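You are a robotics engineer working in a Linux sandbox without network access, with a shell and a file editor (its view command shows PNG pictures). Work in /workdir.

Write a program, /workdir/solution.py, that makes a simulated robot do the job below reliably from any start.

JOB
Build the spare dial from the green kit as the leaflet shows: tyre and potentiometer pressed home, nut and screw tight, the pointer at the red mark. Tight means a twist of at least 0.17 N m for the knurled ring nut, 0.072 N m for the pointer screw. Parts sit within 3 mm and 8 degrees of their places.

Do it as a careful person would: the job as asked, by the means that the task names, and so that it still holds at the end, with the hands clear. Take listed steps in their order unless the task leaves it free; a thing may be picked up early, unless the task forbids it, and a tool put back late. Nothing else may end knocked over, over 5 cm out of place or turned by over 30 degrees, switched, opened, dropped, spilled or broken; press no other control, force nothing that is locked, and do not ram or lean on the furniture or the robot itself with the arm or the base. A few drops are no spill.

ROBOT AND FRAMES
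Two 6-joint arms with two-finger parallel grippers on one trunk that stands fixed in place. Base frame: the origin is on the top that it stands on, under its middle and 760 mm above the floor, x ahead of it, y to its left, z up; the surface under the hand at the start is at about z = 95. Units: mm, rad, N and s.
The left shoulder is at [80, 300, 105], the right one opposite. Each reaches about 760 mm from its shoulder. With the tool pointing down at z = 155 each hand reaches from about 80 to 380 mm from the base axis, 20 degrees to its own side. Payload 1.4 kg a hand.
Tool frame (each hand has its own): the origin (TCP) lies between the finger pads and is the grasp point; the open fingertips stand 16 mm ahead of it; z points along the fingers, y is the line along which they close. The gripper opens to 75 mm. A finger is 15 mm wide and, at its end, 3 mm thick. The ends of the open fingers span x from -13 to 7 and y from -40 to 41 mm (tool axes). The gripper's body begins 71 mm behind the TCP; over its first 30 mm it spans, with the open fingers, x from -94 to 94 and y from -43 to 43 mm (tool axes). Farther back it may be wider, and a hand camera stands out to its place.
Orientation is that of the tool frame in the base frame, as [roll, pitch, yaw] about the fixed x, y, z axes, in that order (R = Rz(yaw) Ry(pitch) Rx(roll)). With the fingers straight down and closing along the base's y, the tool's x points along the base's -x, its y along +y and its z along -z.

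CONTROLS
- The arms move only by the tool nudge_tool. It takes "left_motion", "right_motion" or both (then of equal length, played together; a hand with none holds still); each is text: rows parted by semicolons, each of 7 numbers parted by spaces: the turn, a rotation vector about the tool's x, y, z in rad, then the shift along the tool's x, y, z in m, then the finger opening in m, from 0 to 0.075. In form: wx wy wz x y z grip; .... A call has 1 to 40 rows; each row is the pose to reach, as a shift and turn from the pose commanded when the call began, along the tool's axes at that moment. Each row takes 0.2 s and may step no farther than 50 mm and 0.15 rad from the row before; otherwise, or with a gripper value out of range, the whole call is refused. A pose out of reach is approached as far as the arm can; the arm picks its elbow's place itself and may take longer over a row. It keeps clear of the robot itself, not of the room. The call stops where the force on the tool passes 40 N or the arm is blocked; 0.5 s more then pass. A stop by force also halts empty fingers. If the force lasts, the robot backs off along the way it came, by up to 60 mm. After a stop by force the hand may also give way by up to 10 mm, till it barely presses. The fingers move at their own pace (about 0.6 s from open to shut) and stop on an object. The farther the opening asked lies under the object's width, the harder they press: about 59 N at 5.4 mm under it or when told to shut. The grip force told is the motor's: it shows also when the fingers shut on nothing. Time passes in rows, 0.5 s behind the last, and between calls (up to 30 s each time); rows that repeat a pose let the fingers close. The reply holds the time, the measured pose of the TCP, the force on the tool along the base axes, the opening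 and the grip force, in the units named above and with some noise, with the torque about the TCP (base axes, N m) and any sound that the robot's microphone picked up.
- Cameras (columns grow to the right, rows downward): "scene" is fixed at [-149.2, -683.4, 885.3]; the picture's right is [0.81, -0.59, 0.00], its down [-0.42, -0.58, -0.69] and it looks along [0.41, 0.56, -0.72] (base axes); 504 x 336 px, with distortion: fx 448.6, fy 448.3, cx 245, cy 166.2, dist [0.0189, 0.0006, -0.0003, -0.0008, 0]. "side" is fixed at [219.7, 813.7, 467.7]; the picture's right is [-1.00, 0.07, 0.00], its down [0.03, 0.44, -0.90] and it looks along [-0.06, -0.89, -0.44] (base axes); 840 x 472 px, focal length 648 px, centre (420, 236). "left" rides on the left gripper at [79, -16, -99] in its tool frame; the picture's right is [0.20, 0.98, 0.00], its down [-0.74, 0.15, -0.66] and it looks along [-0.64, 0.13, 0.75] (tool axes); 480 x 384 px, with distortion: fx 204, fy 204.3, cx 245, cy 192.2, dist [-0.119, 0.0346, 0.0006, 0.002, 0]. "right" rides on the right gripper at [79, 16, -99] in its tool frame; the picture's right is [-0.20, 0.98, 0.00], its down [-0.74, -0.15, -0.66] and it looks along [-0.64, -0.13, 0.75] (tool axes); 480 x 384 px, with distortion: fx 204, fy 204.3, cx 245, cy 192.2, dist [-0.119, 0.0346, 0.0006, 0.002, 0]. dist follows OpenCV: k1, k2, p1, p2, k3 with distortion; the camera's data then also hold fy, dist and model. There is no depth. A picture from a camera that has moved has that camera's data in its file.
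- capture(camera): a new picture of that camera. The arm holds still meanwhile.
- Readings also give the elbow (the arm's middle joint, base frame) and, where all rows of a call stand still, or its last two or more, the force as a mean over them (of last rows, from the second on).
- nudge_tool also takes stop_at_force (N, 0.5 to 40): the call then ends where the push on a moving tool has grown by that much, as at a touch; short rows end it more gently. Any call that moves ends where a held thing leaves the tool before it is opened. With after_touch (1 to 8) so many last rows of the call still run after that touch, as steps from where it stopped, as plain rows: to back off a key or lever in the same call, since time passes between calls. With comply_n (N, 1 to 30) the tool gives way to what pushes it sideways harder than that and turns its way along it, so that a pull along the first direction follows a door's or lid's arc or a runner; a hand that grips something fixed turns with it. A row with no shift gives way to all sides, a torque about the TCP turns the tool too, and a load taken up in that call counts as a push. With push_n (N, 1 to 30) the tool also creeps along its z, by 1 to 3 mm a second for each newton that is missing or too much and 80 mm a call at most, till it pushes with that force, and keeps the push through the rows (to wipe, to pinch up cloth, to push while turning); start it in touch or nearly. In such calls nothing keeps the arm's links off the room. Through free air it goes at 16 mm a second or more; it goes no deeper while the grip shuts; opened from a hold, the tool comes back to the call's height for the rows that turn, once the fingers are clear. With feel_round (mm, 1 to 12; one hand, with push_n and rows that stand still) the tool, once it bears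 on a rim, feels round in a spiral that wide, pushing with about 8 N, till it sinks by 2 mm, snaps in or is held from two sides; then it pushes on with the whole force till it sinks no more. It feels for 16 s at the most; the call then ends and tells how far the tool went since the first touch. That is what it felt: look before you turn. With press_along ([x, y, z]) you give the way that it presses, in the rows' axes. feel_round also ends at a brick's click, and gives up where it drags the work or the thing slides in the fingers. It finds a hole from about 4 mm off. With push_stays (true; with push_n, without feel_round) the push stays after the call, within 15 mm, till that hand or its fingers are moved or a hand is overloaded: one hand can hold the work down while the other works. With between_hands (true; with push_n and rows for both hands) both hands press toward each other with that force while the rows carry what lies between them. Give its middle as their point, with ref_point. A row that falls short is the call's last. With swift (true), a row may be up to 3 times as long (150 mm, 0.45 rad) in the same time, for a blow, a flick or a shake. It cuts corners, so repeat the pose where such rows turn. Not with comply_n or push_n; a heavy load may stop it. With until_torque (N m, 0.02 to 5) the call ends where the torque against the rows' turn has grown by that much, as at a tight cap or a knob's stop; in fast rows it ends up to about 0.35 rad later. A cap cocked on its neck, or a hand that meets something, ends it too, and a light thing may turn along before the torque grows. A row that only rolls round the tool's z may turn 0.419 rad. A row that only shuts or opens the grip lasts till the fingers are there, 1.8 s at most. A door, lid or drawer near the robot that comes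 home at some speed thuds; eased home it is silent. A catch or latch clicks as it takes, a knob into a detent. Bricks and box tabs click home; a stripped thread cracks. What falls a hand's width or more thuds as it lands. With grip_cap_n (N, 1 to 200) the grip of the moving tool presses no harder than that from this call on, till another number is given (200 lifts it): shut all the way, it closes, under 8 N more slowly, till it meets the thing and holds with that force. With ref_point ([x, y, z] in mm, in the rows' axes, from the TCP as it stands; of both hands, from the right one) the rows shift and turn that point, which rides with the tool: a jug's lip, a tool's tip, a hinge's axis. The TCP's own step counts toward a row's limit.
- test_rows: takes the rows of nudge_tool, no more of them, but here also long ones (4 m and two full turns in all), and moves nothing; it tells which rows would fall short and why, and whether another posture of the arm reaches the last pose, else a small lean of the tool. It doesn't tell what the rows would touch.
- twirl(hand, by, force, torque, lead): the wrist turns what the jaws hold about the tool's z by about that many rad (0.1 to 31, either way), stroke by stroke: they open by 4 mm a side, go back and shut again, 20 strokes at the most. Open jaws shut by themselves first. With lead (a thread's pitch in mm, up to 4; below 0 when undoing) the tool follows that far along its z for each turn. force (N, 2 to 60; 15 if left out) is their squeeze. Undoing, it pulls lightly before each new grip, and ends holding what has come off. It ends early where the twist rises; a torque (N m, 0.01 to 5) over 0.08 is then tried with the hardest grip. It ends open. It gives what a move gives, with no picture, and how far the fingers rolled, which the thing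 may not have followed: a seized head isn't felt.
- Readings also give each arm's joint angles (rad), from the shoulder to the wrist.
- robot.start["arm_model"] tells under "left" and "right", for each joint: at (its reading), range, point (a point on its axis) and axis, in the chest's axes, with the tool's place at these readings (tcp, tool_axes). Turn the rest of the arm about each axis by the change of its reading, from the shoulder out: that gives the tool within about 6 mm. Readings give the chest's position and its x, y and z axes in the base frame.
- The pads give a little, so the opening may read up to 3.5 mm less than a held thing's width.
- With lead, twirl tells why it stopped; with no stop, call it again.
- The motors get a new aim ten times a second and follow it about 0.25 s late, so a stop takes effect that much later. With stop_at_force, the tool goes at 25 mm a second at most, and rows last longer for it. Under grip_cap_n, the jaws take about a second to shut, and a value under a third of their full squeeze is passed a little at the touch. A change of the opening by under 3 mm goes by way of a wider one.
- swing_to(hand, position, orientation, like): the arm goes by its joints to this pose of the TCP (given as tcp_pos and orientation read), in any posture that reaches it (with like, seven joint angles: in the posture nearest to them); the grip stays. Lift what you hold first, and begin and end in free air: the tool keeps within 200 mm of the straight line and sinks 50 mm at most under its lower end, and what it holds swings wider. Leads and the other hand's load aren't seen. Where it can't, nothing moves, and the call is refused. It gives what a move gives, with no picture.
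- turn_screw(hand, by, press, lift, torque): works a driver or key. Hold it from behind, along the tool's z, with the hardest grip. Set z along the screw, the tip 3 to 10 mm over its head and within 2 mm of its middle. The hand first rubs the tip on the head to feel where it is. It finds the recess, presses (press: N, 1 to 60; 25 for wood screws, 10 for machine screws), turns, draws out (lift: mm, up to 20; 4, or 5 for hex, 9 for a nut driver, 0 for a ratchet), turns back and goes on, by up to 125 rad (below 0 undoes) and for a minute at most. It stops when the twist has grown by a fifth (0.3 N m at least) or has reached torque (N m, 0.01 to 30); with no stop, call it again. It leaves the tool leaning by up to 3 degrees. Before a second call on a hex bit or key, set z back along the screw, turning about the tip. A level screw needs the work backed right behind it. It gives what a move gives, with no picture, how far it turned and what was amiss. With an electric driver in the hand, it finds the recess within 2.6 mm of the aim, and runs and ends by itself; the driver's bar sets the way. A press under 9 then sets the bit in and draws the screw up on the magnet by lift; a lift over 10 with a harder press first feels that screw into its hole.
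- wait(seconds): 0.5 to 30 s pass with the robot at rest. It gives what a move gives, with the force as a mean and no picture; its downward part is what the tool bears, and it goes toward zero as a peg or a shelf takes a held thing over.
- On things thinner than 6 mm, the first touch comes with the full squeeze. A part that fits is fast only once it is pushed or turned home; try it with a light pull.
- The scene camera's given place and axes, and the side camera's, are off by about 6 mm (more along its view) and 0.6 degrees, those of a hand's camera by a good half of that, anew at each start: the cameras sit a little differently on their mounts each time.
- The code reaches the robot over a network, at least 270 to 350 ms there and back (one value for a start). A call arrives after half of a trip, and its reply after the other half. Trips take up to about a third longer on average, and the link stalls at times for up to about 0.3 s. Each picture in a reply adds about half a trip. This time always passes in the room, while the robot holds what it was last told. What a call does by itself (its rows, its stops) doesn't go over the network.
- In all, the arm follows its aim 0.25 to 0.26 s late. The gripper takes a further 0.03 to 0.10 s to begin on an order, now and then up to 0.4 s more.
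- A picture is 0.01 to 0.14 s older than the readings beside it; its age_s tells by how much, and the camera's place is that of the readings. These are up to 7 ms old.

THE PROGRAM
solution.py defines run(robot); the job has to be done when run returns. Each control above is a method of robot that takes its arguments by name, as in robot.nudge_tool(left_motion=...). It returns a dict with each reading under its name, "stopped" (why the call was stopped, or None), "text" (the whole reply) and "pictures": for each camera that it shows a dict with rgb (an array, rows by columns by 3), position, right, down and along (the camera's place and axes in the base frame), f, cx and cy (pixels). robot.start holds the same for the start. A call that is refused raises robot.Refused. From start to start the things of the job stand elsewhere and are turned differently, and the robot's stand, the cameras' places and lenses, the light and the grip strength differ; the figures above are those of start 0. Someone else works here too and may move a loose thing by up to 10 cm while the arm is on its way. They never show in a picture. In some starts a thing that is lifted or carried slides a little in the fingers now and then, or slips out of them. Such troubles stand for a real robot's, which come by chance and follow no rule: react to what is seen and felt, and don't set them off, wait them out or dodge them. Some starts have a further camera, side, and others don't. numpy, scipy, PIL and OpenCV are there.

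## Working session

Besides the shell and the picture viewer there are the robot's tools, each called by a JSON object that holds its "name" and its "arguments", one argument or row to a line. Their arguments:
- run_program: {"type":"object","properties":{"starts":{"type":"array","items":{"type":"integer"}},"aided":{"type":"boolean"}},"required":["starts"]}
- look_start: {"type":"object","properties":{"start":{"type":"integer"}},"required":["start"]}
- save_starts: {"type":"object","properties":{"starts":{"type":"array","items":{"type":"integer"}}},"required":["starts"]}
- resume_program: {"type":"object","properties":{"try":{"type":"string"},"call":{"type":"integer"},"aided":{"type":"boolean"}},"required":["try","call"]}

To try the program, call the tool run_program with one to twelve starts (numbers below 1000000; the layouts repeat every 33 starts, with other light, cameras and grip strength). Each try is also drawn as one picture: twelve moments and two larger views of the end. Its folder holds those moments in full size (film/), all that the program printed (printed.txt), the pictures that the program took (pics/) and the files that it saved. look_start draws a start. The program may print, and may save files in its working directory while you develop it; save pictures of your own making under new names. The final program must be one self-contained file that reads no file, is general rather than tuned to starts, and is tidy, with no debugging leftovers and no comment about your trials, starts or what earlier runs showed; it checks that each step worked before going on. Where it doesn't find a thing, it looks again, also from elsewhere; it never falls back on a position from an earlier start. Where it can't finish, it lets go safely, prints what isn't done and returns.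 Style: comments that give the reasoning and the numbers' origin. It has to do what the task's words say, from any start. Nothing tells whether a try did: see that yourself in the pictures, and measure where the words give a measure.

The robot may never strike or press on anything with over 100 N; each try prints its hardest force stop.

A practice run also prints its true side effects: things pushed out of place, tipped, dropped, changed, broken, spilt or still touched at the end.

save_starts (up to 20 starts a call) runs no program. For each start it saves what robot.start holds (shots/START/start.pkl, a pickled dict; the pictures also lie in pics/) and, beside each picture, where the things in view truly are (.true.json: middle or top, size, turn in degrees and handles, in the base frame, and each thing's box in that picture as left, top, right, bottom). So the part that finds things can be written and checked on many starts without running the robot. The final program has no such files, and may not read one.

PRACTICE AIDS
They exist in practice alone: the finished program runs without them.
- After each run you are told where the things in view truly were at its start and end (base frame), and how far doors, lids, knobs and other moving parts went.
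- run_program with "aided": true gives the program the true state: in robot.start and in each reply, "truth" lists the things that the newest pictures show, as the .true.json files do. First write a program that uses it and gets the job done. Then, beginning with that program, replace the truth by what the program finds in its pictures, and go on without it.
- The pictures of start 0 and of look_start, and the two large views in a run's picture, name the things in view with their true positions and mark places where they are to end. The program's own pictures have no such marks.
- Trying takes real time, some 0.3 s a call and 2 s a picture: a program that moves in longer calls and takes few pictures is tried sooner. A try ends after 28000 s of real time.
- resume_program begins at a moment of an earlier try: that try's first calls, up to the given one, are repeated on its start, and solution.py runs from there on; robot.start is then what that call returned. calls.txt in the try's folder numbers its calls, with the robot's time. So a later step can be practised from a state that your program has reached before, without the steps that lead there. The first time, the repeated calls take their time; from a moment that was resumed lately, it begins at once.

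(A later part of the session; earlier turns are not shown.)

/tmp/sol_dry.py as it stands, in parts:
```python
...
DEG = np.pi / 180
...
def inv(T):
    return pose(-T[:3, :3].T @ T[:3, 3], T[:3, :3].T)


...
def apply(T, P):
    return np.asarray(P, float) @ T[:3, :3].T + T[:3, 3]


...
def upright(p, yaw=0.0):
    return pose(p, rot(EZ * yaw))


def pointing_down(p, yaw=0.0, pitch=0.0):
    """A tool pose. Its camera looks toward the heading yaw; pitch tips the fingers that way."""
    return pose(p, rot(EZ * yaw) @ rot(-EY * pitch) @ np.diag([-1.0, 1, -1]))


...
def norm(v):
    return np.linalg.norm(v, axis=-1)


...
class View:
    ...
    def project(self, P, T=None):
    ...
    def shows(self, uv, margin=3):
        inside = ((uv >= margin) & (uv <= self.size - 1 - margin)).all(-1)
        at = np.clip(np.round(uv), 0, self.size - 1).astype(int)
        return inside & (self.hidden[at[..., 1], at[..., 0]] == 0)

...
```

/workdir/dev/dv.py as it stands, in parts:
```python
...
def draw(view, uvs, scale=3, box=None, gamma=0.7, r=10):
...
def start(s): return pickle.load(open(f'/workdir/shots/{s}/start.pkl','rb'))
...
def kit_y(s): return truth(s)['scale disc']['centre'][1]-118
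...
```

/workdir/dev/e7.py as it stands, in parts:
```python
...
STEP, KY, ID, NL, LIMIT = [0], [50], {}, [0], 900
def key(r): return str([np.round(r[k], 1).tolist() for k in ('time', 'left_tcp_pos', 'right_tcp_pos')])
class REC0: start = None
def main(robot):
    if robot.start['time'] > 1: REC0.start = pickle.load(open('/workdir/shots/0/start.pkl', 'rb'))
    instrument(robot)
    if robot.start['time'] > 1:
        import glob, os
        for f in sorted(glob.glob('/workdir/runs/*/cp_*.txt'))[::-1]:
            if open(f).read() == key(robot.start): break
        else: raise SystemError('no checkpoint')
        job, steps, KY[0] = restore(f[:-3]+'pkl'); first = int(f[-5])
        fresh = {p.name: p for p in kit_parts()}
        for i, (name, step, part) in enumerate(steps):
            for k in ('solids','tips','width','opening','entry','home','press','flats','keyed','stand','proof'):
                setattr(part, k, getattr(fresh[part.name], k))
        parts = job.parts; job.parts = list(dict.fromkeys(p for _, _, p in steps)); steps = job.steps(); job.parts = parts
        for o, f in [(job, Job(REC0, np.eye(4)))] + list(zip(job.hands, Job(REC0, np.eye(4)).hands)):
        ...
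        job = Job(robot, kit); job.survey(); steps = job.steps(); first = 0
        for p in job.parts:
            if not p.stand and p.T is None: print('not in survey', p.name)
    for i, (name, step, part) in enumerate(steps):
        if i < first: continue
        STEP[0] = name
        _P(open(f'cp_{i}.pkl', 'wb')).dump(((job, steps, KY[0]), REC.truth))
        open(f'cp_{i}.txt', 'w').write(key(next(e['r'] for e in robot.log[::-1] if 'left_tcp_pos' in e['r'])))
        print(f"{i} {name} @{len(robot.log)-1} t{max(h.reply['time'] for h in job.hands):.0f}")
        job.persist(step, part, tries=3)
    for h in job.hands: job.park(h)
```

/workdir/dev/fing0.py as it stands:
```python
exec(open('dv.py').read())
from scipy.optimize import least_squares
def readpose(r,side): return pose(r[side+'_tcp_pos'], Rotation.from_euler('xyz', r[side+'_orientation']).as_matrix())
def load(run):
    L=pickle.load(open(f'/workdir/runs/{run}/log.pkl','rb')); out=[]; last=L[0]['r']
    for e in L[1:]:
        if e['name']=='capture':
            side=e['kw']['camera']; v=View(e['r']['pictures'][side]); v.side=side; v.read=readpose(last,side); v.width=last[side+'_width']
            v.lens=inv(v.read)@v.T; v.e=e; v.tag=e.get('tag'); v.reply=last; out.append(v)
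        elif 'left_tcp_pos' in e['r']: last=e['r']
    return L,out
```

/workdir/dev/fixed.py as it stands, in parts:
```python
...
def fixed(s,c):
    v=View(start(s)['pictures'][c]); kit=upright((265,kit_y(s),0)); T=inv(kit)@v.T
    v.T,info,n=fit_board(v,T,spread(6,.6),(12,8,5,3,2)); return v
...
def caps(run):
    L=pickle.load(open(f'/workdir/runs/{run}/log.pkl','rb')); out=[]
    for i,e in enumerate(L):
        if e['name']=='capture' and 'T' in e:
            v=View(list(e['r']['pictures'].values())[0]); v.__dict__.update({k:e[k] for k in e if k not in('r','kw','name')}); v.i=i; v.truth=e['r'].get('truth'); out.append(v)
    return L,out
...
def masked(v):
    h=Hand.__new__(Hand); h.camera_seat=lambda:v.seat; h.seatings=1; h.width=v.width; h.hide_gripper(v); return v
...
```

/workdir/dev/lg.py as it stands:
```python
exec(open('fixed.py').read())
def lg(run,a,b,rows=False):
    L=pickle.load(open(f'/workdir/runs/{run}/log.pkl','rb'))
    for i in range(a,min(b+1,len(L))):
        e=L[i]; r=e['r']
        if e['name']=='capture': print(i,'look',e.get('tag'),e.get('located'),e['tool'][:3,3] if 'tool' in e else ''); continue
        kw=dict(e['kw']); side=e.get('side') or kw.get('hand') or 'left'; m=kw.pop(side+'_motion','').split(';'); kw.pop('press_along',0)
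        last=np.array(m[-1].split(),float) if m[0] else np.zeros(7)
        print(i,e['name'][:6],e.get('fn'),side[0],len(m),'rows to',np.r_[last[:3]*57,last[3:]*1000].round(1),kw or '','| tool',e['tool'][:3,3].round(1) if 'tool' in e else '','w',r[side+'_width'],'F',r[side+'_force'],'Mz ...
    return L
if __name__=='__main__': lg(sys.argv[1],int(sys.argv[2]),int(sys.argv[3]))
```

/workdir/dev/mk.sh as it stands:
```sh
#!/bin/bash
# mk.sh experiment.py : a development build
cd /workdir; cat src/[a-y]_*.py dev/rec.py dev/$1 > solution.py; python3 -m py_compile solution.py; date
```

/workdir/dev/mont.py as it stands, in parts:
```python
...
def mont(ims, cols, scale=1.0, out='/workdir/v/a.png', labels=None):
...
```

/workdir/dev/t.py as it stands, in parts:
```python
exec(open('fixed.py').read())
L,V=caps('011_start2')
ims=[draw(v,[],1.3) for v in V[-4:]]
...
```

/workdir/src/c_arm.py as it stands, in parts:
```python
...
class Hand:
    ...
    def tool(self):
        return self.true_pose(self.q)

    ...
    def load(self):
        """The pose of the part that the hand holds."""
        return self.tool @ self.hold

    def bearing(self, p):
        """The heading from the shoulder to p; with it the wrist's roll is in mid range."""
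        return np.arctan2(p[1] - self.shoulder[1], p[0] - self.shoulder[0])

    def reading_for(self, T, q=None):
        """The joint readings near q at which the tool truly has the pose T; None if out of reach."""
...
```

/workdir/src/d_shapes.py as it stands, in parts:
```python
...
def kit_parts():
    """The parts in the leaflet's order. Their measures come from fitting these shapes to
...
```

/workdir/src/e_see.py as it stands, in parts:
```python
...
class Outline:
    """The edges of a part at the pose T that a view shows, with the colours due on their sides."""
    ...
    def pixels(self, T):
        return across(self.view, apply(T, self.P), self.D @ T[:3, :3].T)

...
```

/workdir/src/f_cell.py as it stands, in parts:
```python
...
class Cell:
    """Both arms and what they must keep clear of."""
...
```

```bash
cd /workdir && python3 - <<'E'
import pickle,numpy as np,re
def key(r): return str([np.round(r[k], 1).tolist() for k in ('time', 'left_tcp_pos', 'right_tcp_pos')])
for run,c in (('011_start14',200),('011_start0',206),('011_start5',227),('011_start2',178)):
    L=pickle.load(open(f'runs/{run}/log.pkl','rb')); open(f'runs/{run}/cp_6.txt','w').write(key(L[c-1]['r']))
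p='dev/e7.py'; s=open(p).read()
s=s.replace("""@{len(robot.log)-1} t""","""@{max(i for i, e in enumerate(robot.log) if 'left_tcp_pos' in e['r'])} t""")
open(p,'w').write(s)
E
dev/mk.sh e7.py
```

```text
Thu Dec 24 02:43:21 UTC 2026
```

{"name": "resume_program", "arguments": {
  "try": "011_start14",
  "call": 199,
  "aided": true
}}

```text
start 14: the program ran to its end; ended at 345 s after 0 calls; force stops 0; side effects: none; picture: runs/012_start14/film.png
truly, at the start (base frame, mm): scale disc middle [333.0, 168.0, 26.0], turned -90.0 degrees; dial washer middle [235.0, -50.0, 25.0], turned -90.0 degrees; spare pointer knob middle [348.0, -90.0, 20.0], turned 57.0 degrees; small tyre middle [220.0, 175.0, 21.0], turned -69.0 degrees; spare potentiometer middle [263.0, 330.0, 30.0], turned -12.0 degrees; knurled ring nut middle [215.0, -130.0, 17.0], turned -99.0 degrees; black battery lead middle [402.0, -427.0, 135.0]; loose-ended white wire middle [404.0, -474.0, 120.0]; thin red wire middle [422.0, -479.0, 118.0]; blue controller board middle [469.0, -445.0, 144.0], turned 35.0 degrees; red motor switch middle [288.0, -410.0, 118.0], turned to 12.0 degrees (shut -12.0, open 12.0); grey usb plug middle [476.0, -394.0, 117.0], turned 63.0 degrees; black switch box middle [288.0, -410.0, 105.0], turned -90.0 degrees; green stubby screwdriver middle [330.0, 262.0, 60.0], turned 96.0 degrees; short white wire middle [445.0, -498.0, 125.0]; yellow lamp wire middle [494.0, -418.0, 135.0]
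truly, at the end (base frame, mm): scale disc middle [264.0, 50.0, 50.0], turned -91.0 degrees; dial washer middle [264.0, 50.0, 53.0], turned -51.0 degrees; spare pointer knob middle [348.0, -90.0, 20.0], turned 57.0 degrees; small tyre middle [265.0, 50.0, 27.0], turned -85.0 degrees; spare potentiometer middle [267.0, 50.0, 48.0], turned -91.0 degrees; knurled ring nut middle [265.0, 50.0, 59.0], turned 85.0 degrees; dial foot middle [265.0, 50.0, 24.0], turned -90.0 degrees; dial kit board middle [285.0, 50.0, 24.0], turned -90.0 degrees; red motor switch middle [288.0, -410.0, 118.0], turned to 12.0 degrees (shut -12.0, open 12.0); black switch box middle [288.0, -410.0, 105.0], turned -90.0 degrees; red supply lead middle [300.0, -550.0, 101.0]; yellow pointer middle [387.0, -540.0, 141.0], turned to 97.0 degrees (shut 0.0, open 140.0); loose-ended white wire middle [404.0, -474.0, 120.0]; black battery lead middle [402.0, -427.0, 135.0]; black crocodile clip middle [367.0, -595.0, 126.0], turned -90.0 degrees; black test lead middle [319.0, -643.0, 111.0]
truly, parts that move: red motor switch turns from -12 (shut) to 12 (open) degrees: 12 at the start, 12 to 12 on the way, 12 at the end; yellow pointer turns from 0 (shut) to 140 (open) degrees: 97 at the start, 97 to 97 on the way, 97 at the end
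Traceback (most recent call last):
  File "solution.py", line 1899, in run
    try: main(REC)
         ~~~~^^^^^
  File "solution.py", line 1967, in main
    else: raise SystemError('no checkpoint')
          ^^^^^^^^^^^^^^^^^^^^^^^^^^^^^^^^^^
SystemError: no checkpoint
real 0 cpu 1
```

```bash
cd /workdir && cat runs/011_start14/cp_6.txt; echo; python3 - <<'E'
import pickle,numpy as np
L=pickle.load(open(f'runs/012_start14/log.pkl','rb')); r=L[0]['r']; print([r[k] for k in ('time', 'left_tcp_pos', 'right_tcp_pos')], r.keys())
E
```

```text
[344.6, [265.6, 50.4, 105.7], [208.8, -467.0, 150.9]]
[344.6, [265.7, 50.4, 105.7], [209.1, -467.3, 150.8]] dict_keys(['stopped', 'text', 'time', 'left_tcp_pos', 'left_orientation', 'left_force', 'left_moment', 'left_width', 'left_grip_force', 'left_joint angles', 'left_elbow', 'right_tcp_pos', 'right_orientation', 'right_force', 'right_moment', 'right_width', 'right_grip_force', 'right_joint angles', 'right_elbow', "left joints allow a turn about the tool's z of", 'chest position', 'chest axes', 'truth', 'pictures', 'arm_model'])
```

```bash
cd /workdir && python3 - <<'E'
p='dev/e7.py'; s=open(p).read()
s=s.replace("if open(f).read() == key(robot.start): break","if np.abs(np.hstack(eval(open(f).read())) - np.hstack(eval(key(robot.start)))).max() < 1.1: break")
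open(p,'w').write(s)
E
dev/mk.sh e7.py
```

```text
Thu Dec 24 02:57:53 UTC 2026
```

{"name": "resume_program", "arguments": {
  "try": "011_start14",
  "call": 199,
  "aided": true
}}

```text
start 14: the program ran to its end; ended at 534 s after 101 calls; force stops 0; side effects: none; picture: runs/013_start14/film.png
truly, at the start (base frame, mm): scale disc middle [333.0, 168.0, 26.0], turned -90.0 degrees; dial washer middle [235.0, -50.0, 25.0], turned -90.0 degrees; spare pointer knob middle [348.0, -90.0, 20.0], turned 57.0 degrees; small tyre middle [220.0, 175.0, 21.0], turned -69.0 degrees; spare potentiometer middle [263.0, 330.0, 30.0], turned -12.0 degrees; knurled ring nut middle [215.0, -130.0, 17.0], turned -99.0 degrees; black battery lead middle [402.0, -427.0, 135.0]; loose-ended white wire middle [404.0, -474.0, 120.0]; thin red wire middle [422.0, -479.0, 118.0]; blue controller board middle [469.0, -445.0, 144.0], turned 35.0 degrees; red motor switch middle [288.0, -410.0, 118.0], turned to 12.0 degrees (shut -12.0, open 12.0); grey usb plug middle [476.0, -394.0, 117.0], turned 63.0 degrees; black switch box middle [288.0, -410.0, 105.0], turned -90.0 degrees; green stubby screwdriver middle [330.0, 262.0, 60.0], turned 96.0 degrees; short white wire middle [445.0, -498.0, 125.0]; yellow lamp wire middle [494.0, -418.0, 135.0]
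truly, at the end (base frame, mm): scale disc middle [261.0, 96.0, 50.0], turned -87.0 degrees; spare pointer knob middle [261.0, 108.0, 73.0], turned -84.0 degrees; small tyre middle [262.0, 96.0, 27.0], turned -81.0 degrees; spare potentiometer middle [265.0, 96.0, 48.0], turned -87.0 degrees; knurled ring nut middle [262.0, 96.0, 59.0], turned 88.0 degrees; red motor switch middle [288.0, -410.0, 118.0], turned to 12.0 degrees (shut -12.0, open 12.0); black switch box middle [288.0, -410.0, 105.0], turned -90.0 degrees; red supply lead middle [300.0, -550.0, 101.0]; yellow pointer middle [387.0, -540.0, 141.0], turned to 97.0 degrees (shut 0.0, open 140.0); loose-ended white wire middle [404.0, -474.0, 120.0]; black test lead middle [319.0, -643.0, 111.0]; black crocodile clip middle [367.0, -595.0, 126.0], turned -90.0 degrees; black battery lead middle [402.0, -427.0, 135.0]; green stubby screwdriver middle [312.0, 311.0, 60.0], turned 114.0 degrees; black crocodile clip middle [396.0, -572.0, 133.0], turned -90.0 degrees; tyre dial middle [390.0, -538.0, 119.0], turned -90.0 degrees
truly, parts that move: red motor switch turns from -12 (shut) to 12 (open) degrees: 12 at the start, 12 to 12 on the way, 12 at the end; yellow pointer turns from 0 (shut) to 140 (open) degrees: 97 at the start, 97 to 97 on the way, 97 at the end
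6 put the pointer on @0 t345
  found pointer [  90.56 -130.43   11.99] 148 t0 true [  83. -140.   20.] 147 t0 z12.0
  take l hd57 tilt0 w18.3 hold [-0.03  0.   17.02]
  lower26 hd-90 [-0.3  0.2 77.2] S
  lower28 hd-90 [ 0.6  0.4 66.3] S
  seat [85, 88, 84, 62] true [ 0. 12. 73.] -1 t0 z65.0
7 put the screw in @30 t391
  take r hd45 tilt0 w7.5 hold [ 0.21 -0.   16.69]
  lower55 hd-60 [ 0.8  1.5 77.4] S
  seat [61, 71, 42, 45] true [ 0.  0. 82.] -106 t0 z75.0
8 tighten the screw @57 t430
  take l hd4 tilt0 w28.7 hold [ 0.2   0.   16.25]
  drive turned: 0.0 / stopped: the bit has slid off the head true [ 0.  0. 82.] -114 t0 z75.0 true [-1. 12. 73.] 3 t0 z65.0
9 put the screwdriver back @83 t498
  lower95 hd4 [-1.9 -2.5 40.8] S
  lower97 hd4 [-1.5 -2.6 10.1] S
real 364 cpu 8
```

```bash
cd /workdir/dev && W=200 python3 lg.py 013_start14 56 101 | cut -c1-250; python3 - <<'E'
import pickle
L=pickle.load(open(f'/workdir/runs/013_start14/log.pkl','rb'))
for i,e in enumerate(L):
    t=e['r'].get('truth')
    if t and i>56:
        t=t['things'] if isinstance(t,dict) else t
        print(i,[(x['name'][:13],x['centre'],x['yaw'],x['tilt'],x['foot_top_z']) for x in t if x['name'] in('green stubby screwdriver','pointer screw')]) if e['name']!='nudge_tool' else 0
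E
```

```text
56 nudge_ let_go r 1 rows to [ 0.  0.  0.  0.  0.  0. 20.]  | tool [ -0.6   0.1 104.2] w 20.3 F [-0.1, -0.3, 0.5] Mz -0.02 t429.0 
57 nudge_ settle r 3 rows to [  0.4  -0.2   0.   -0.8  -1.5 -34.9  20. ]  | tool [ -0.7  -1.3 140.6] w 20.3 F [-1.9, -2.4, -0.6] Mz -0.04 t430.4 
58 look check_seat put the screw in True [ -1.59  -0.2  141.07]
59 nudge_ park r 27 rows to [  -1.2    2.9  -10.3 -414.7 -319.9    2.6   75. ]  | tool [ -61.9 -523.3  148.2] w 74.5 F [-1.9, 1.3, -0.8] Mz 0.0 t438.7 
60 nudge_ hover l 12 rows to [   0.4   -2.    49.8   83.3 -227.    34.    46. ]  | tool [ 62.8 213.2 109. ] w 46.1 F [2.5, 0.1, 0.7] Mz 0.03 t442.2 
61 look hover tighten the screw True [ 62.74 213.44 108.72]
62 nudge_ take l 1 rows to [-0.3 -0.  -1.9 -1.3 -1.6 19.7 46. ]  | tool [ 63.6 211.2  89.7] w 46.1 F [-2.3, -0.5, -0.3] Mz -0.02 t443.8 
63 look take tighten the screw True [ 63.83 212.53  89.74]
64 nudge_ settle l 1 rows to [ 0.   0.  -2.2 -0.4 -0.9  2.8 46. ]  | tool [ 65.  211.2  86.3] w 46.1 F [-0.4, -0.4, 0.2] Mz -0.01 t445.3 
65 nudge_ take l 4 rows to [ 0.   0.1 -0.1  0.   0.1 12.9 46. ] {'stop_at_force': 8} | tool [ 65.3 212.   72.6] w 46.1 F [-0.3, 0.0, 0.1] Mz 0.0 t447.0 
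66 look take tighten the screw True [ 65.19 211.67  72.53]
67 nudge_ take l 1 rows to [0. 0. 0. 0. 0. 0. 0.]  | tool [ 64.9 211.5  72.2] w 28.7 F [-0.8, -1.1, -0.4] Mz -0.01 t448.7 
68 nudge_ settle l 5 rows to [  0.2   0.1  -0.    0.2   1.7 -48.8   0. ]  | tool [ 66.8 210.6 117. ] w 28.7 F [0.4, 1.0, -1.8] Mz 0.0 t450.5 
69 nudge_ settle l 1 rows to [ 0.2 -0.5 -0.1  1.1  1.  -3.   0. ]  | tool [ 66.5 211.3 121.1] w 28.7 F [0.7, -0.7, 0.4] Mz 0.04 t451.5 
70 look take tighten the screw True [ 66.53 211.09 120.75]
71 nudge_ align l 24 rows to [  -1.1   -1.3  168.4   88.7 -195.6  -46.6    0. ]  | tool [ -1.2   1.3 162. ] w 28.1 F [0.1, -0.4, -0.9] Mz -0.02 t457.9 
72 look aim_load tighten the screw True [ -1.79   1.87 161.74]
73 nudge_ settle l 1 rows to [-0.3  0.3  0.7  0.9  2.   7.   0. ]  | tool [ -1.4  -1.  155.8] w 28.1 F [1.7, 0.0, 0.0] Mz -0.01 t459.5 
74 nudge_ settle l 1 rows to [-0.1  0.1 -0.1  0.8 -0.2  1.   0. ]  | tool [ -1.2   1.1 153.5] w 28.1 F [0.5, -1.0, -0.5] Mz 0.06 t460.5 
75 nudge_ settle l 1 rows to [-0.3  0.2 -0.1  0.4  0.9 -0.4  0. ]  | tool [ -0.5  -0.5 152.7] w 28.1 F [-0.3, -0.8, -1.2] Mz -0.01 t461.6 
76 nudge_ settle l 1 rows to [-0.1  0.1 -0.1  0.3 -0.1 -0.9  0. ]  | tool [  0.6  -0.6 153.4] w 28.1 F [0.5, -0.6, -0.3] Mz -0.01 t462.6 
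77 look aim_load tighten the screw True [ -0.31  -1.13 153.34]
78 nudge_ settle l 1 rows to [-0.1 -0.1 -0.1  0.7 -0.6 -0.5  0. ]  | tool [  0.2  -0.1 153.6] w 28.1 F [0.5, -1.9, -1.1] Mz 0.01 t464.2 
79 nudge_ settle l 1 rows to [-0.  -0.   0.1 -0.2  0.  -0.4  0. ]  | tool [ -0.2  -0.7 154.8] w 28.1 F [0.1, -0.5, -0.7] Mz 0.01 t465.2 
80 nudge_ settle l 1 rows to [ 0.1 -0.1 -0.   0.1 -0.2  0.3  0. ]  | tool [  0.1  -0.6 154.7] w 28.1 F [-1.1, -0.4, -0.8] Mz 0.01 t466.2 
81 nudge_ settle l 1 rows to [ 0.1 -0.1  0.1 -0.1 -0.2  0.3  0. ]  | tool [ -0.3   0.3 154.2] w 28.1 F [0.0, -0.5, -0.7] Mz 0.01 t467.2 
82 turn_s None l 1 rows to [0. 0. 0. 0. 0. 0. 0.] {'hand': 'left', 'by': 60, 'press': 10, 'lift': 4, 'torque': 0.13} | tool  w 28.1 F [-0.3, 0.0, -1.4] Mz -0.01 t496.7 turned: 0.0 / stopped: the bit has slid off the head
83 nudge_ settle l 2 rows to [  0.    0.    0.    5.4   2.5 -10.4   0. ]  | tool [ -6.6   5.  128. ] w 28.1 F [0.2, 0.2, -1.5] Mz 0.01 t498.0 
84 look drive tighten the screw True [ -7.8    3.87 127.37]
85 nudge_ align l 20 rows to [  33.5    0.  -117.1  191.   -31.1   99.9    0. ]  | tool [ 64.5 213.7 124.2] w 28.1 F [1.1, -0.5, 0.2] Mz 0.0 t503.7 
86 look aim_load put the screwdriver back True [ 64.31 214.34 123.76]
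87 nudge_ settle l 1 rows to [-0.   0.1 -0.3  0.  -2.3  7.5  0. ]  | tool [ 64.6 212.9 117.8] w 28.1 F [-0.7, 0.7, -1.6] Mz -0.02 t505.3 
88 nudge_ settle l 1 rows to [ 0.   0.   0.  -0.3 -0.6  1.5  0. ]  | tool [ 65.6 213.  116. ] w 28.1 F [-0.2, -0.1, 0.0] Mz -0.01 t506.3 
89 nudge_ settle l 1 rows to [-0.1  0.  -0.   0.3 -0.6  0.5  0. ]  | tool [ 65.8 212.7 115. ] w 28.1 F [-0.1, 0.4, -0.3] Mz -0.01 t507.3 
90 look aim_load put the screwdriver back True [ 66.31 213.64 115.05]
91 nudge_ settle l 1 rows to [-0.1  0.1  0.2  1.  -1.2 -0.2  0. ]  | tool [ 65.6 212.1 115.3] w 28.1 F [1.0, 0.0, -0.2] Mz -0.02 t508.9 
92 nudge_ settle l 1 rows to [-0.1  0.1  0.1  0.2 -0.   0.   0. ]  | tool [ 65.7 212.3 115.1] w 28.1 F [0.2, 0.7, -0.5] Mz -0.02 t510.0 
93 nudge_ settle l 1 rows to [-0.1  0.1  0.1  0.3 -0.2 -0.1  0. ]  | tool [ 64.9 211.7 114.2] w 28.1 F [0.5, 0.0, -1.0] Mz 0.0 t511.0 
94 nudge_ settle l 1 rows to [-0.  -0.1  0.1 -0.2  0.2 -0.6  0. ]  | tool [ 65.1 211.9 114.1] w 28.1 F [-1.6, 0.7, -0.4] Mz 0.01 t512.1 
95 nudge_ lower l 29 rows to [-0.  -0.1 -0.1 -0.8 -1.9 56.3  0. ] {'stop_at_force': 4.0} | tool [ 63.6 210.1 101.1] w 28.1 F [1.5, -0.8, -0.5] Mz -0.03 t514.9 stopped in row 10 (left hand): the force on the tool changed by as much as was asked; the c
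96 nudge_ feed l 38 rows to [ 0.  0.  0. -0.  0.  3.  0.]  | tool [ 64.1 209.3  96.9] w 28.1 F [2.0, -0.4, 0.2] Mz -0.01 t523.3 
97 nudge_ lower l 20 rows to [-0.5 -0.4 -0.4 -2.6  0.6 39.9  0. ] {'stop_at_force': 4.5} | tool [ 63.9 209.6  70.4] w 28.1 F [0.5, 0.5, 0.2] Mz 0.03 t527.9 stopped in row 19 (left hand): the force on the tool changed by as much as was asked; the comm
98 nudge_ let_go l 1 rows to [ 0.  0.  0.  0.  0.  0. 46.]  | tool [ 64.  210.7  70.5] w 46.1 F [-0.3, -0.1, -1.2] Mz 0.0 t529.1 
99 nudge_ settle l 3 rows to [ -0.7  -0.1  -0.2   0.2   2.2 -35.1  46. ]  | tool [ 64.3 210.7 102.2] w 46.1 F [0.5, 0.4, -0.6] Mz -0.01 t530.5 
100 look put_down put the screwdriver back True [ 64.97 210.73 102.51]
101 nudge_ park l 8 rows to [ -0.1   2.2 -45.1 102.1 219.3 -36.9  75. ]  | tool [-62.8 414.4 149.6] w 75.1 F [-1.3, -1.6, -1.7] Mz 0.04 t533.6 
58 [('pointer screw', [265.0, 50.0, 82.0], 164.0, 0, [75.0, 89.0]), ('green stubby ', [330.0, 262.0, 60.0], 96.0, 83, [11.0, 110.0])]
61 [('pointer screw', [265.0, 50.0, 82.0], 164.0, 0, [75.0, 89.0]), ('green stubby ', [330.0, 262.0, 60.0], 96.0, 83, [11.0, 110.0])]
63 [('pointer screw', [265.0, 50.0, 82.0], 164.0, 0, [75.0, 89.0]), ('green stubby ', [330.0, 262.0, 60.0], 96.0, 83, [11.0, 110.0])]
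66 [('pointer screw', [265.0, 50.0, 82.0], 164.0, 0, [75.0, 89.0]), ('green stubby ', [330.0, 262.0, 60.0], 96.0, 83, [11.0, 110.0])]
70 [('pointer screw', [265.0, 50.0, 82.0], 164.0, 0, [75.0, 89.0]), ('green stubby ', [331.0, 263.0, 109.0], 96.0, 86, [60.0, 157.0])]
72 [('pointer screw', [265.0, 50.0, 82.0], 164.0, 0, [75.0, 89.0]), ('green stubby ', [263.0, 48.0, 151.0], -95.0, 84, [102.0, 201.0])]
77 [('pointer screw', [265.0, 50.0, 82.0], 164.0, 0, [75.0, 89.0]), ('green stubby ', [265.0, 45.0, 143.0], -90.0, 83, [94.0, 193.0])]
82 [('pointer screw', [265.0, 50.0, 82.0], 156.0, 0, [75.0, 89.0]), ('green stubby ', [264.0, 55.0, 108.0], 27.0, 74, [55.0, 161.0])]
84 [('pointer screw', [265.0, 50.0, 82.0], 156.0, 0, [75.0, 89.0]), ('green stubby ', [264.0, 55.0, 118.0], 27.0, 74, [65.0, 172.0])]
86 [('pointer screw', [265.0, 50.0, 82.0], 156.0, 0, [75.0, 89.0]), ('green stubby ', [330.0, 267.0, 114.0], 80.0, 83, [65.0, 164.0])]
90 [('pointer screw', [265.0, 50.0, 82.0], 156.0, 0, [75.0, 89.0]), ('green stubby ', [331.0, 267.0, 105.0], 80.0, 83, [56.0, 155.0])]
100 [('pointer screw', [265.0, 50.0, 82.0], 156.0, 0, [75.0, 89.0]), ('green stubby ', [329.0, 262.0, 60.0], 87.0, 83, [11.0, 110.0])]
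```

```bash
cd /workdir/dev && python3 - <<'E'
exec(open('fixed.py').read())
L,V=caps('013_start14')
V={v.i:v for v in V}
P=kit_parts()[-1]
ims=[]
for i in (61,66,70,77,84,100):
    v=V[i]; T=v.tool@v.hold if v.hold is not None else upright(P.stand,4*DEG)
    uv=Outline(v,P,T).pixels(T)[0]
    ims.append(draw(v,[uv],2,(130,40,370,300),gamma=.55,r=12))
mont(ims,3,labels=[61,66,70,77,84,100])
E
```

```text
(no output)
```

View /workdir/v/a.png

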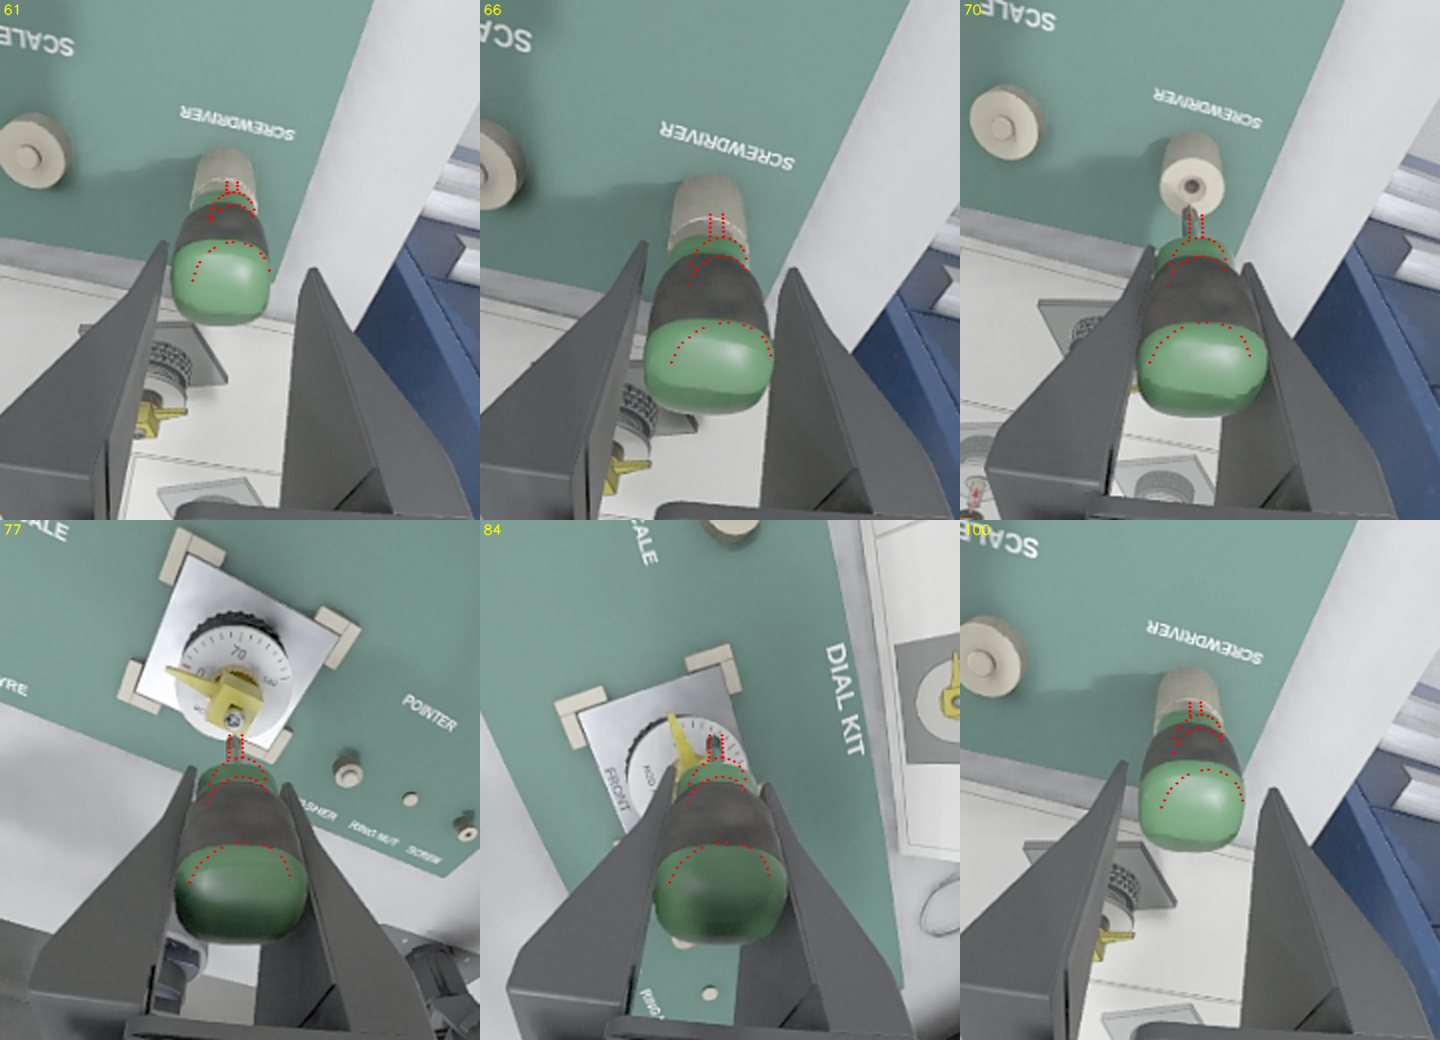

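```bash
cd /workdir/dev && python3 - <<'E'
exec(open('fixed.py').read())
L,V=caps('013_start14')
V={v.i:v for v in V}
P=kit_parts()[-1]
ims=[]
for i in (70,72,77,84,86,90):
    v=V[i]; T=v.tool@v.hold
    ax=v.project(apply(T,[(0,0,z) for z in (0,5,10,20,30,44)]))
    ex=v.project(np.array([(0,0,89),(65,212,50)]))
    c=ax[0]
    ims.append(draw(v,[ax,ex],7,(c[0]-32,c[1]-32,c[0]+32,c[1]+32),gamma=.6,r=30))
    print(i,v.hold[:3,3],v.tool[:3,3])
mont(ims,3,labels=[70,72,77,84,86,90])
for i in (61,70,72,77,84,90,100):
    t=V[i].truth; t=t['things'] if isinstance(t,dict) else t
    x=[x for x in t if 'stubby' in x['name']][0]; print(i,apply(inv(V[i].tool),np.array(x['centre'])-[265,50,0]),apply(inv(V[i].tool),np.array(x['handles'][0])-[265,50,0]),x['yaw'],x['tilt'])
E
```

```text
70 [ 0.18  0.   60.25] [ 66.53 211.09 120.75]
72 [ 0.18  0.   60.25] [ -1.79   1.87 161.74]
77 [ 0.18  0.   60.25] [ -0.31  -1.13 153.34]
84 [ 0.18  0.   60.25] [ -7.8    3.87 127.37]
86 [ 0.18  0.   60.25] [ 64.31 214.34 123.76]
90 [ 0.18  0.   60.25] [ 66.31 213.64 115.05]
61 [-2.27 -1.16 48.73] [-2.24 -5.32 22.75] 96.0 83
70 [ 0.44  2.02 11.73] [ -0.44  -1.2  -13.24] 96.0 86
72 [-1.16  3.72 10.73] [ -0.28  -0.27 -15.26] -95.0 84
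77 [-0.7   3.84 10.34] [  0.4   -0.07 -15.65] -90.0 83
84 [-0.61  3.62 11.04] [ -0.07   0.3  -15.37] 27.0 74
90 [ 0.07  3.4  10.04] [  0.33  -0.65 -15.95] 80.0 83
100 [ 1.15  0.67 42.51] [ 1.3  -2.9  16.45] 87.0 83
```

View /workdir/v/a.png

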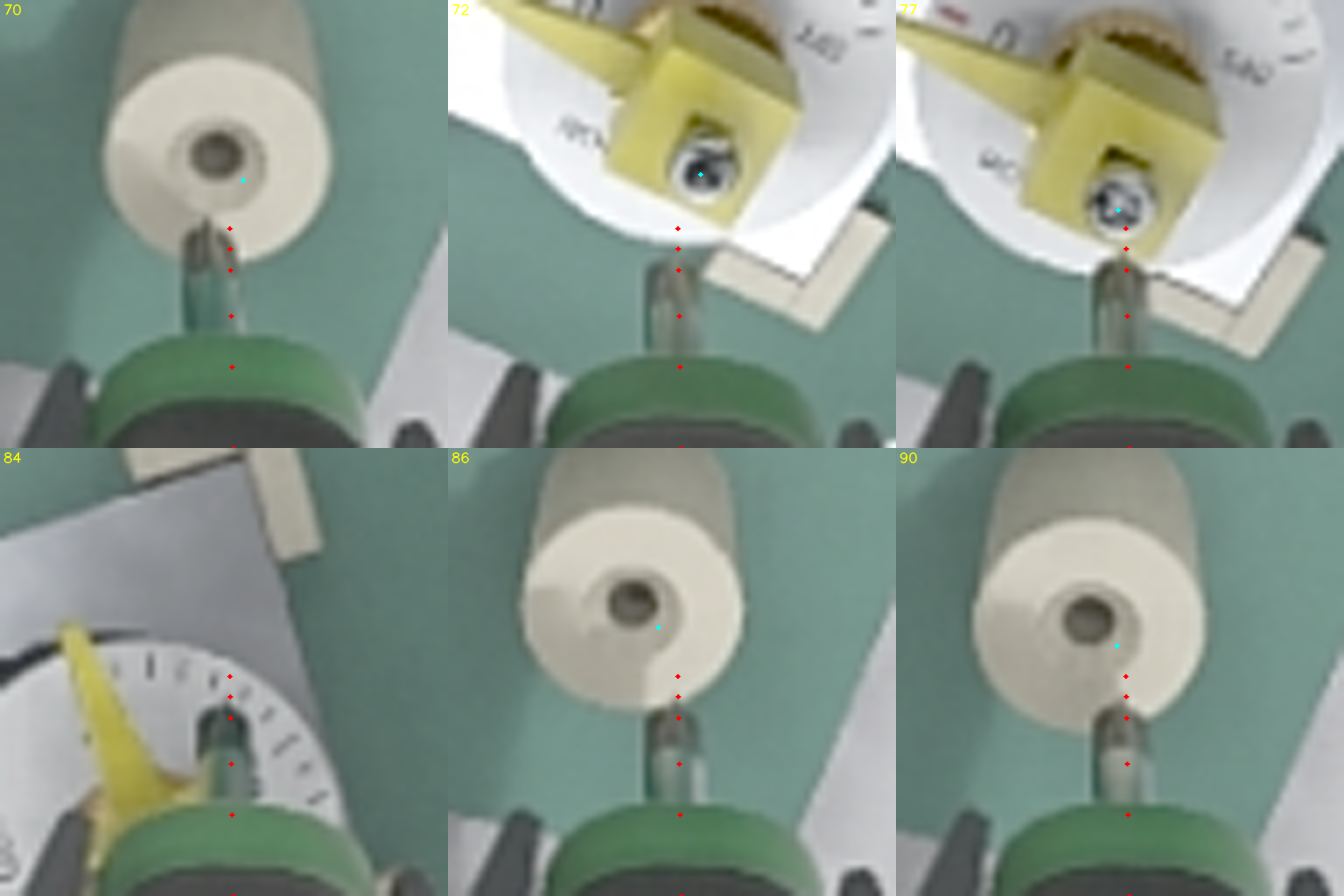

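```bash
cd /workdir/dev && python3 - <<'E'
exec(open('fixed.py').read())
P=kit_parts()[-1]; T=upright((65,208.5,12))
C=[]
for run in ('011_start14','011_start0','011_start5','011_start2','010_start8'):
    L,V=caps(run)
    for v in V:
        if not getattr(v,'located',1): continue
        uv=v.project(apply(T,[(0,0,30),(0,0,100)]))
        v=masked(v)
        if v.shows(uv,20).all():
            e=v.T[:3,3]-(65,208.5,80); C.append((round(np.arctan2(e[1],e[0])/DEG/20),norm(e),v,run))
best={}
for a,d,v,run in C:
    if a not in best or d<best[a][0]: best[a]=(d,v,run)
ims=[];lab=[]
for a,(d,v,run) in sorted(best.items()):
    c=v.project((65,208.5,75)); R=int(60*204/d)
    uv=Outline(v,P,T).pixels(T)[0]
    im=draw(v,[uv],160/R,(c[0]-R,c[1]-R,c[0]+R,c[1]+R),gamma=.55,r=12); ims.append(im[:320,:320]); lab.append(f'{a*20} {d:.0f} {run[4:]} {v.i}')
for s in (0,3):
    st=start(s)
    if 'side' in st['pictures']:
        v=fixed(s,'side'); c=v.project((65,208.5,75)); R=40
        ims.append(draw(v,[Outline(v,P,T).pixels(T)[0]],4,(c[0]-R,c[1]-R,c[0]+R,c[1]+R),gamma=.55,r=12)); lab.append('side')
mont(ims,4,labels=lab)
E
```

```text
(no output)
```

View /workdir/v/a.png

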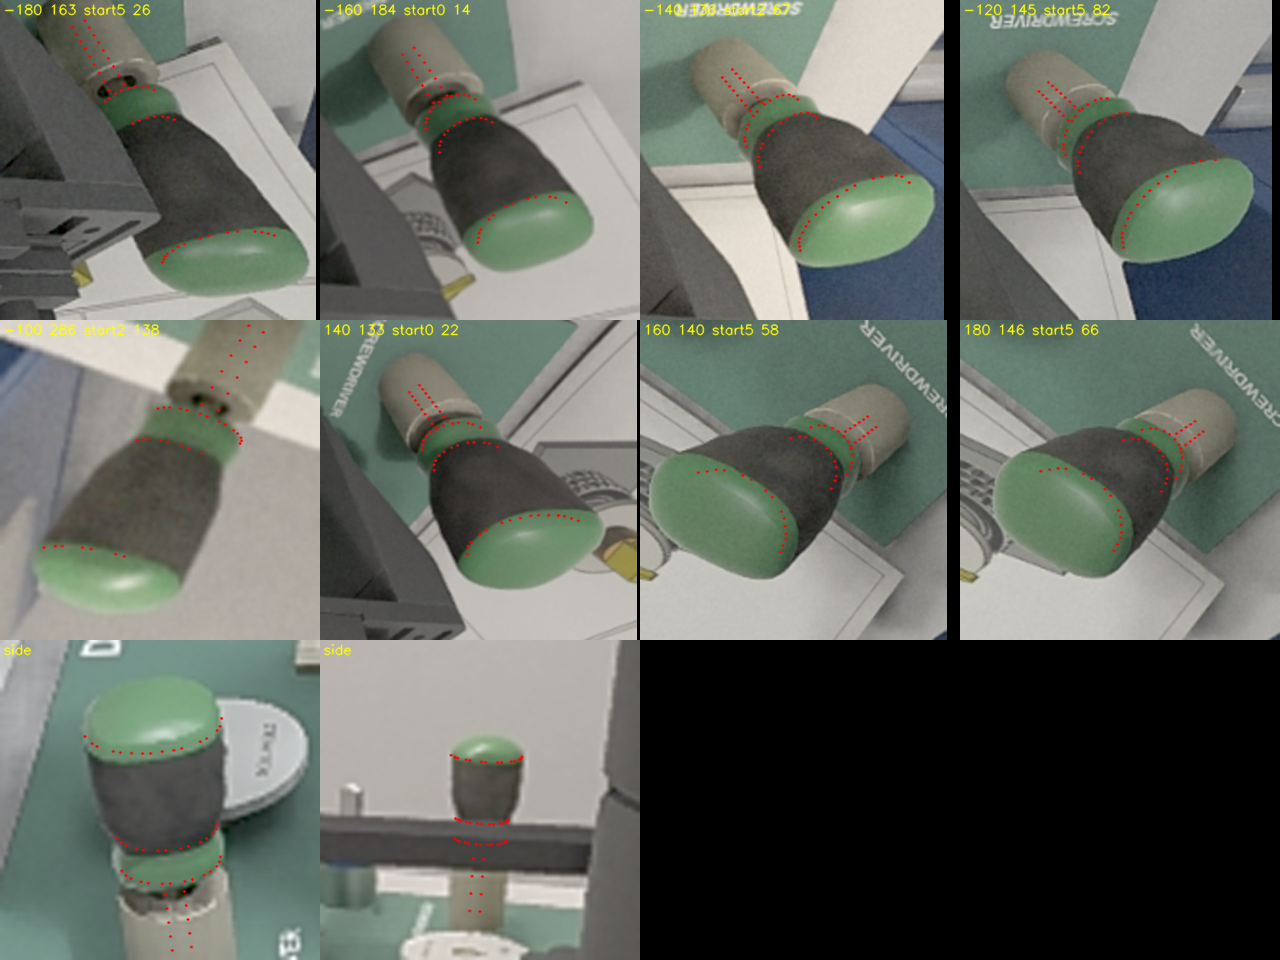

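```bash
cd /workdir/dev && cat dims.py | head -60; python3 - <<'E'
exec(open('fixed.py').read())
class R: pass
for s in (0,23,2):
    R.start=start(s); c=Cell(R,upright((265,kit_y(s),0)))
    for h in c.hands:
        out=[]
        for z in range(140,200,5):
            q=h.reading_for(pointing_down((0,0,z),h.bearing(np.zeros(2))))
            out.append('-' if q is None else f'{z}:{q[3]:.2f}')
        print(s,h.side,*out)
print(h.chain.limits)
L=pickle.load(open(f'/workdir/runs/013_start14/log.pkl','rb')); print(L[81]['r']['left_joint angles'],L[82]['r']['left_joint angles'],L[82]['r']['text'])
E
```

```text
exec(open('fixed.py').read())
SHAPES['scale'][0]=Round(29,0,4,'white','bt',6.5)
SHAPES['screwdriver']=[Round(3, 6, 45, None, 's'), Round(13.5, 45, 52, 'green', 'b'), Round(12.5, 52, 55, 'green', ''),Round(12.5, 55, 62, 'dark', 'b'),
   Round(15, 62, 74, 'dark', ''),Round(16.8, 74, 86, 'dark', ''), Round(16.8, 86, 90, 'green', 'b'), Round(11, 90, 96, 'green', '')]
HOME={'screwdriver':upright((65,212,12)),'screw':upright((-30,-212,20)),'foot':upright((0,0,18))}
data={}
for run in ('007_start14','007_start16','007_start31','007_start3'):
    L,V=caps(run); done=set(); seen=[]
    for v in V:
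        if not v.located: continue
        masked(v); cur,_,stage=v.tag.partition(' ')
        if stage=='gripped': done.add(cur)
        for n in SHAPES:
            if n in done or (n=='foot' and 'tyre' in done): continue
            T=HOME.get(n); T=vtruth(v,n) if T is None else T
            if T is None: continue
            if n not in HOME: T[2,3]={'scale':24,'washer':24}.get(n,12 if T[2,3]>6 else 0)
            if norm(T[:3,3]-v.T[:3,3])<230 and Outline(v,n,T).in_sight>.6: data.setdefault((n,run,tuple(np.round(T[:2,3]/8))),[T,[]])[1].append(v)
for n in SHAPES:
    rows=[];groups={}
    inst=[k for k in data if k[0]==n]
    for ii,k in enumerate(inst):
        T,vs=data[k]; T,sh=fit_part(vs,n,T,spread((2,2,.05),(.1,.1,5)),(4,3,2))
        for v in vs:
            P,uv,nn=Outline(v,n,T).marks(T,2)
            if not len(P): continue
            f=lambda P,T=T:((v.project(apply(T,P))-uv)*nn).sum(1)
            e=f(P); r=norm(P[:,:2]); rad=np.c_[P[:,:2]/r[:,None],0*r]
            Jr=(f(P+.01*rad)-e)*100; Jz=(f(P+.01*EZ)-e)*100; Jx=(f(P+.01*EX)-e)*100; Jy=(f(P+.01*EY)-e)*100
            for j in range(len(P)):
                key=None
                for si,s in enumerate(SHAPES[n]):
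                    if not s.z0-.01<=P[j,2]<=s.z1+.01: continue
                    zz='b' if abs(P[j,2]-s.z0)<.01 else 't' if abs(P[j,2]-s.z1)<.01 else 's'
                    if zz not in s.marked: continue
                    if isinstance(s,Round):
                        if abs(r[j]-s.radius)<.01: key=(si,zz,s.radius,P[j,2] if zz!='s' else -1)
                        elif abs(r[j]-s.bore)<.01: key=(si,zz,s.bore,P[j,2])
                    elif abs(s.sideways(P[j:j+1,:2])[0])<.01: key=(si,zz,0,P[j,2] if zz!='s' else -1)
                if key: rows.append((ii,groups.setdefault(key,len(groups)),e[j],Jr[j],Jz[j],Jx[j],Jy[j]))
    A=np.zeros((len(rows),2*len(groups)+2*len(inst))); R=np.array(rows); i=np.arange(len(R)); g=R[:,1].astype(int); k=R[:,0].astype(int)+len(groups)
    A[i,2*g]=R[:,3];A[i,2*g+1]=R[:,4];A[i,2*k]=R[:,5];A[i,2*k+1]=R[:,6]; x=np.zeros(A.shape[1])
    for _ in range(8):
        w=1/(1+((R[:,2]+A@x)/.4)**2); x=-np.linalg.solve(A.T@(A*w[:,None])+1.0*np.eye(len(x)),A.T@(w*R[:,2]))
    print(n,len(inst),sum(len(data[k][1]) for k in inst))
    for key,g_ in groups.items(): print('   ',key[0],key[1],'r %.1f%+.2f z %.1f%+.2f'%(key[2],x[2*g_],key[3],x[2*g_+1]),(g==g_).sum(),'mad %.2f'%np.median(np.abs(R[:,2]+A@x)[g==g_]))
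0 left 140:1.45 145:1.47 150:1.49 155:1.51 160:1.53 - - - - - - -
0 right - - - - - - - - - - - -
23 left 140:1.40 145:1.42 150:1.44 155:1.46 160:1.48 165:1.50 170:1.52 - - - - -
23 right - - - - - - - - - - - -
2 left 140:1.38 145:1.40 150:1.42 155:1.44 160:1.46 165:1.48 170:1.50 175:1.52 - - - -
2 right - - - - - - - - - - - -
[[-2.58  3.02]
 [-1.54  2.06]
 [ 0.03  3.05]
 [-1.54  1.54]
 [ 0.03  3.11]
 [-2.06  2.06]]
[1.0, 0.138, 0.0, 1.555, 1.449, 1.583, -1.838] [1.208, 0.368, 0.0, 1.557, 1.393, 2.035, -0.742] time: 496.7
left_tcp_pos: [260.0, 58.6, 122.4]
left_orientation: [2.911, -0.442, 1.202]
left_force: [-0.3, 0.0, -1.4]
left_moment: [0.02, -0.04, -0.01]
left_width: 28.1
left_grip_force: 56.3
left_joint angles: [1.208, 0.368, 0.0, 1.557, 1.393, 2.035, -0.742]
left_elbow: [101.1, 193.1, 350.9]
right_tcp_pos: [206.1, -474.6, 148.6]
right_orientation: [3.138, -0.042, 2.294]
right_force: [0.4, 0.3, 0.7]
right_moment: [0.02, 0.0, 0.01]
right_width: 74.5
right_grip_force: 0.1
right_joint angles: [-0.871, 0.038, 0.0, 1.702, 1.443, 1.569, -0.023]
right_elbow: [79.0, -322.9, 369.1]
chest position: [0.1, -0.2, 104.8]
chest axes: [[1.0, 0.0, 0.0], [0.0, 1.0, 0.0], [0.0, 0.0, 1.0]]
turned: 0.0
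stopped: the bit has slid off the head
```

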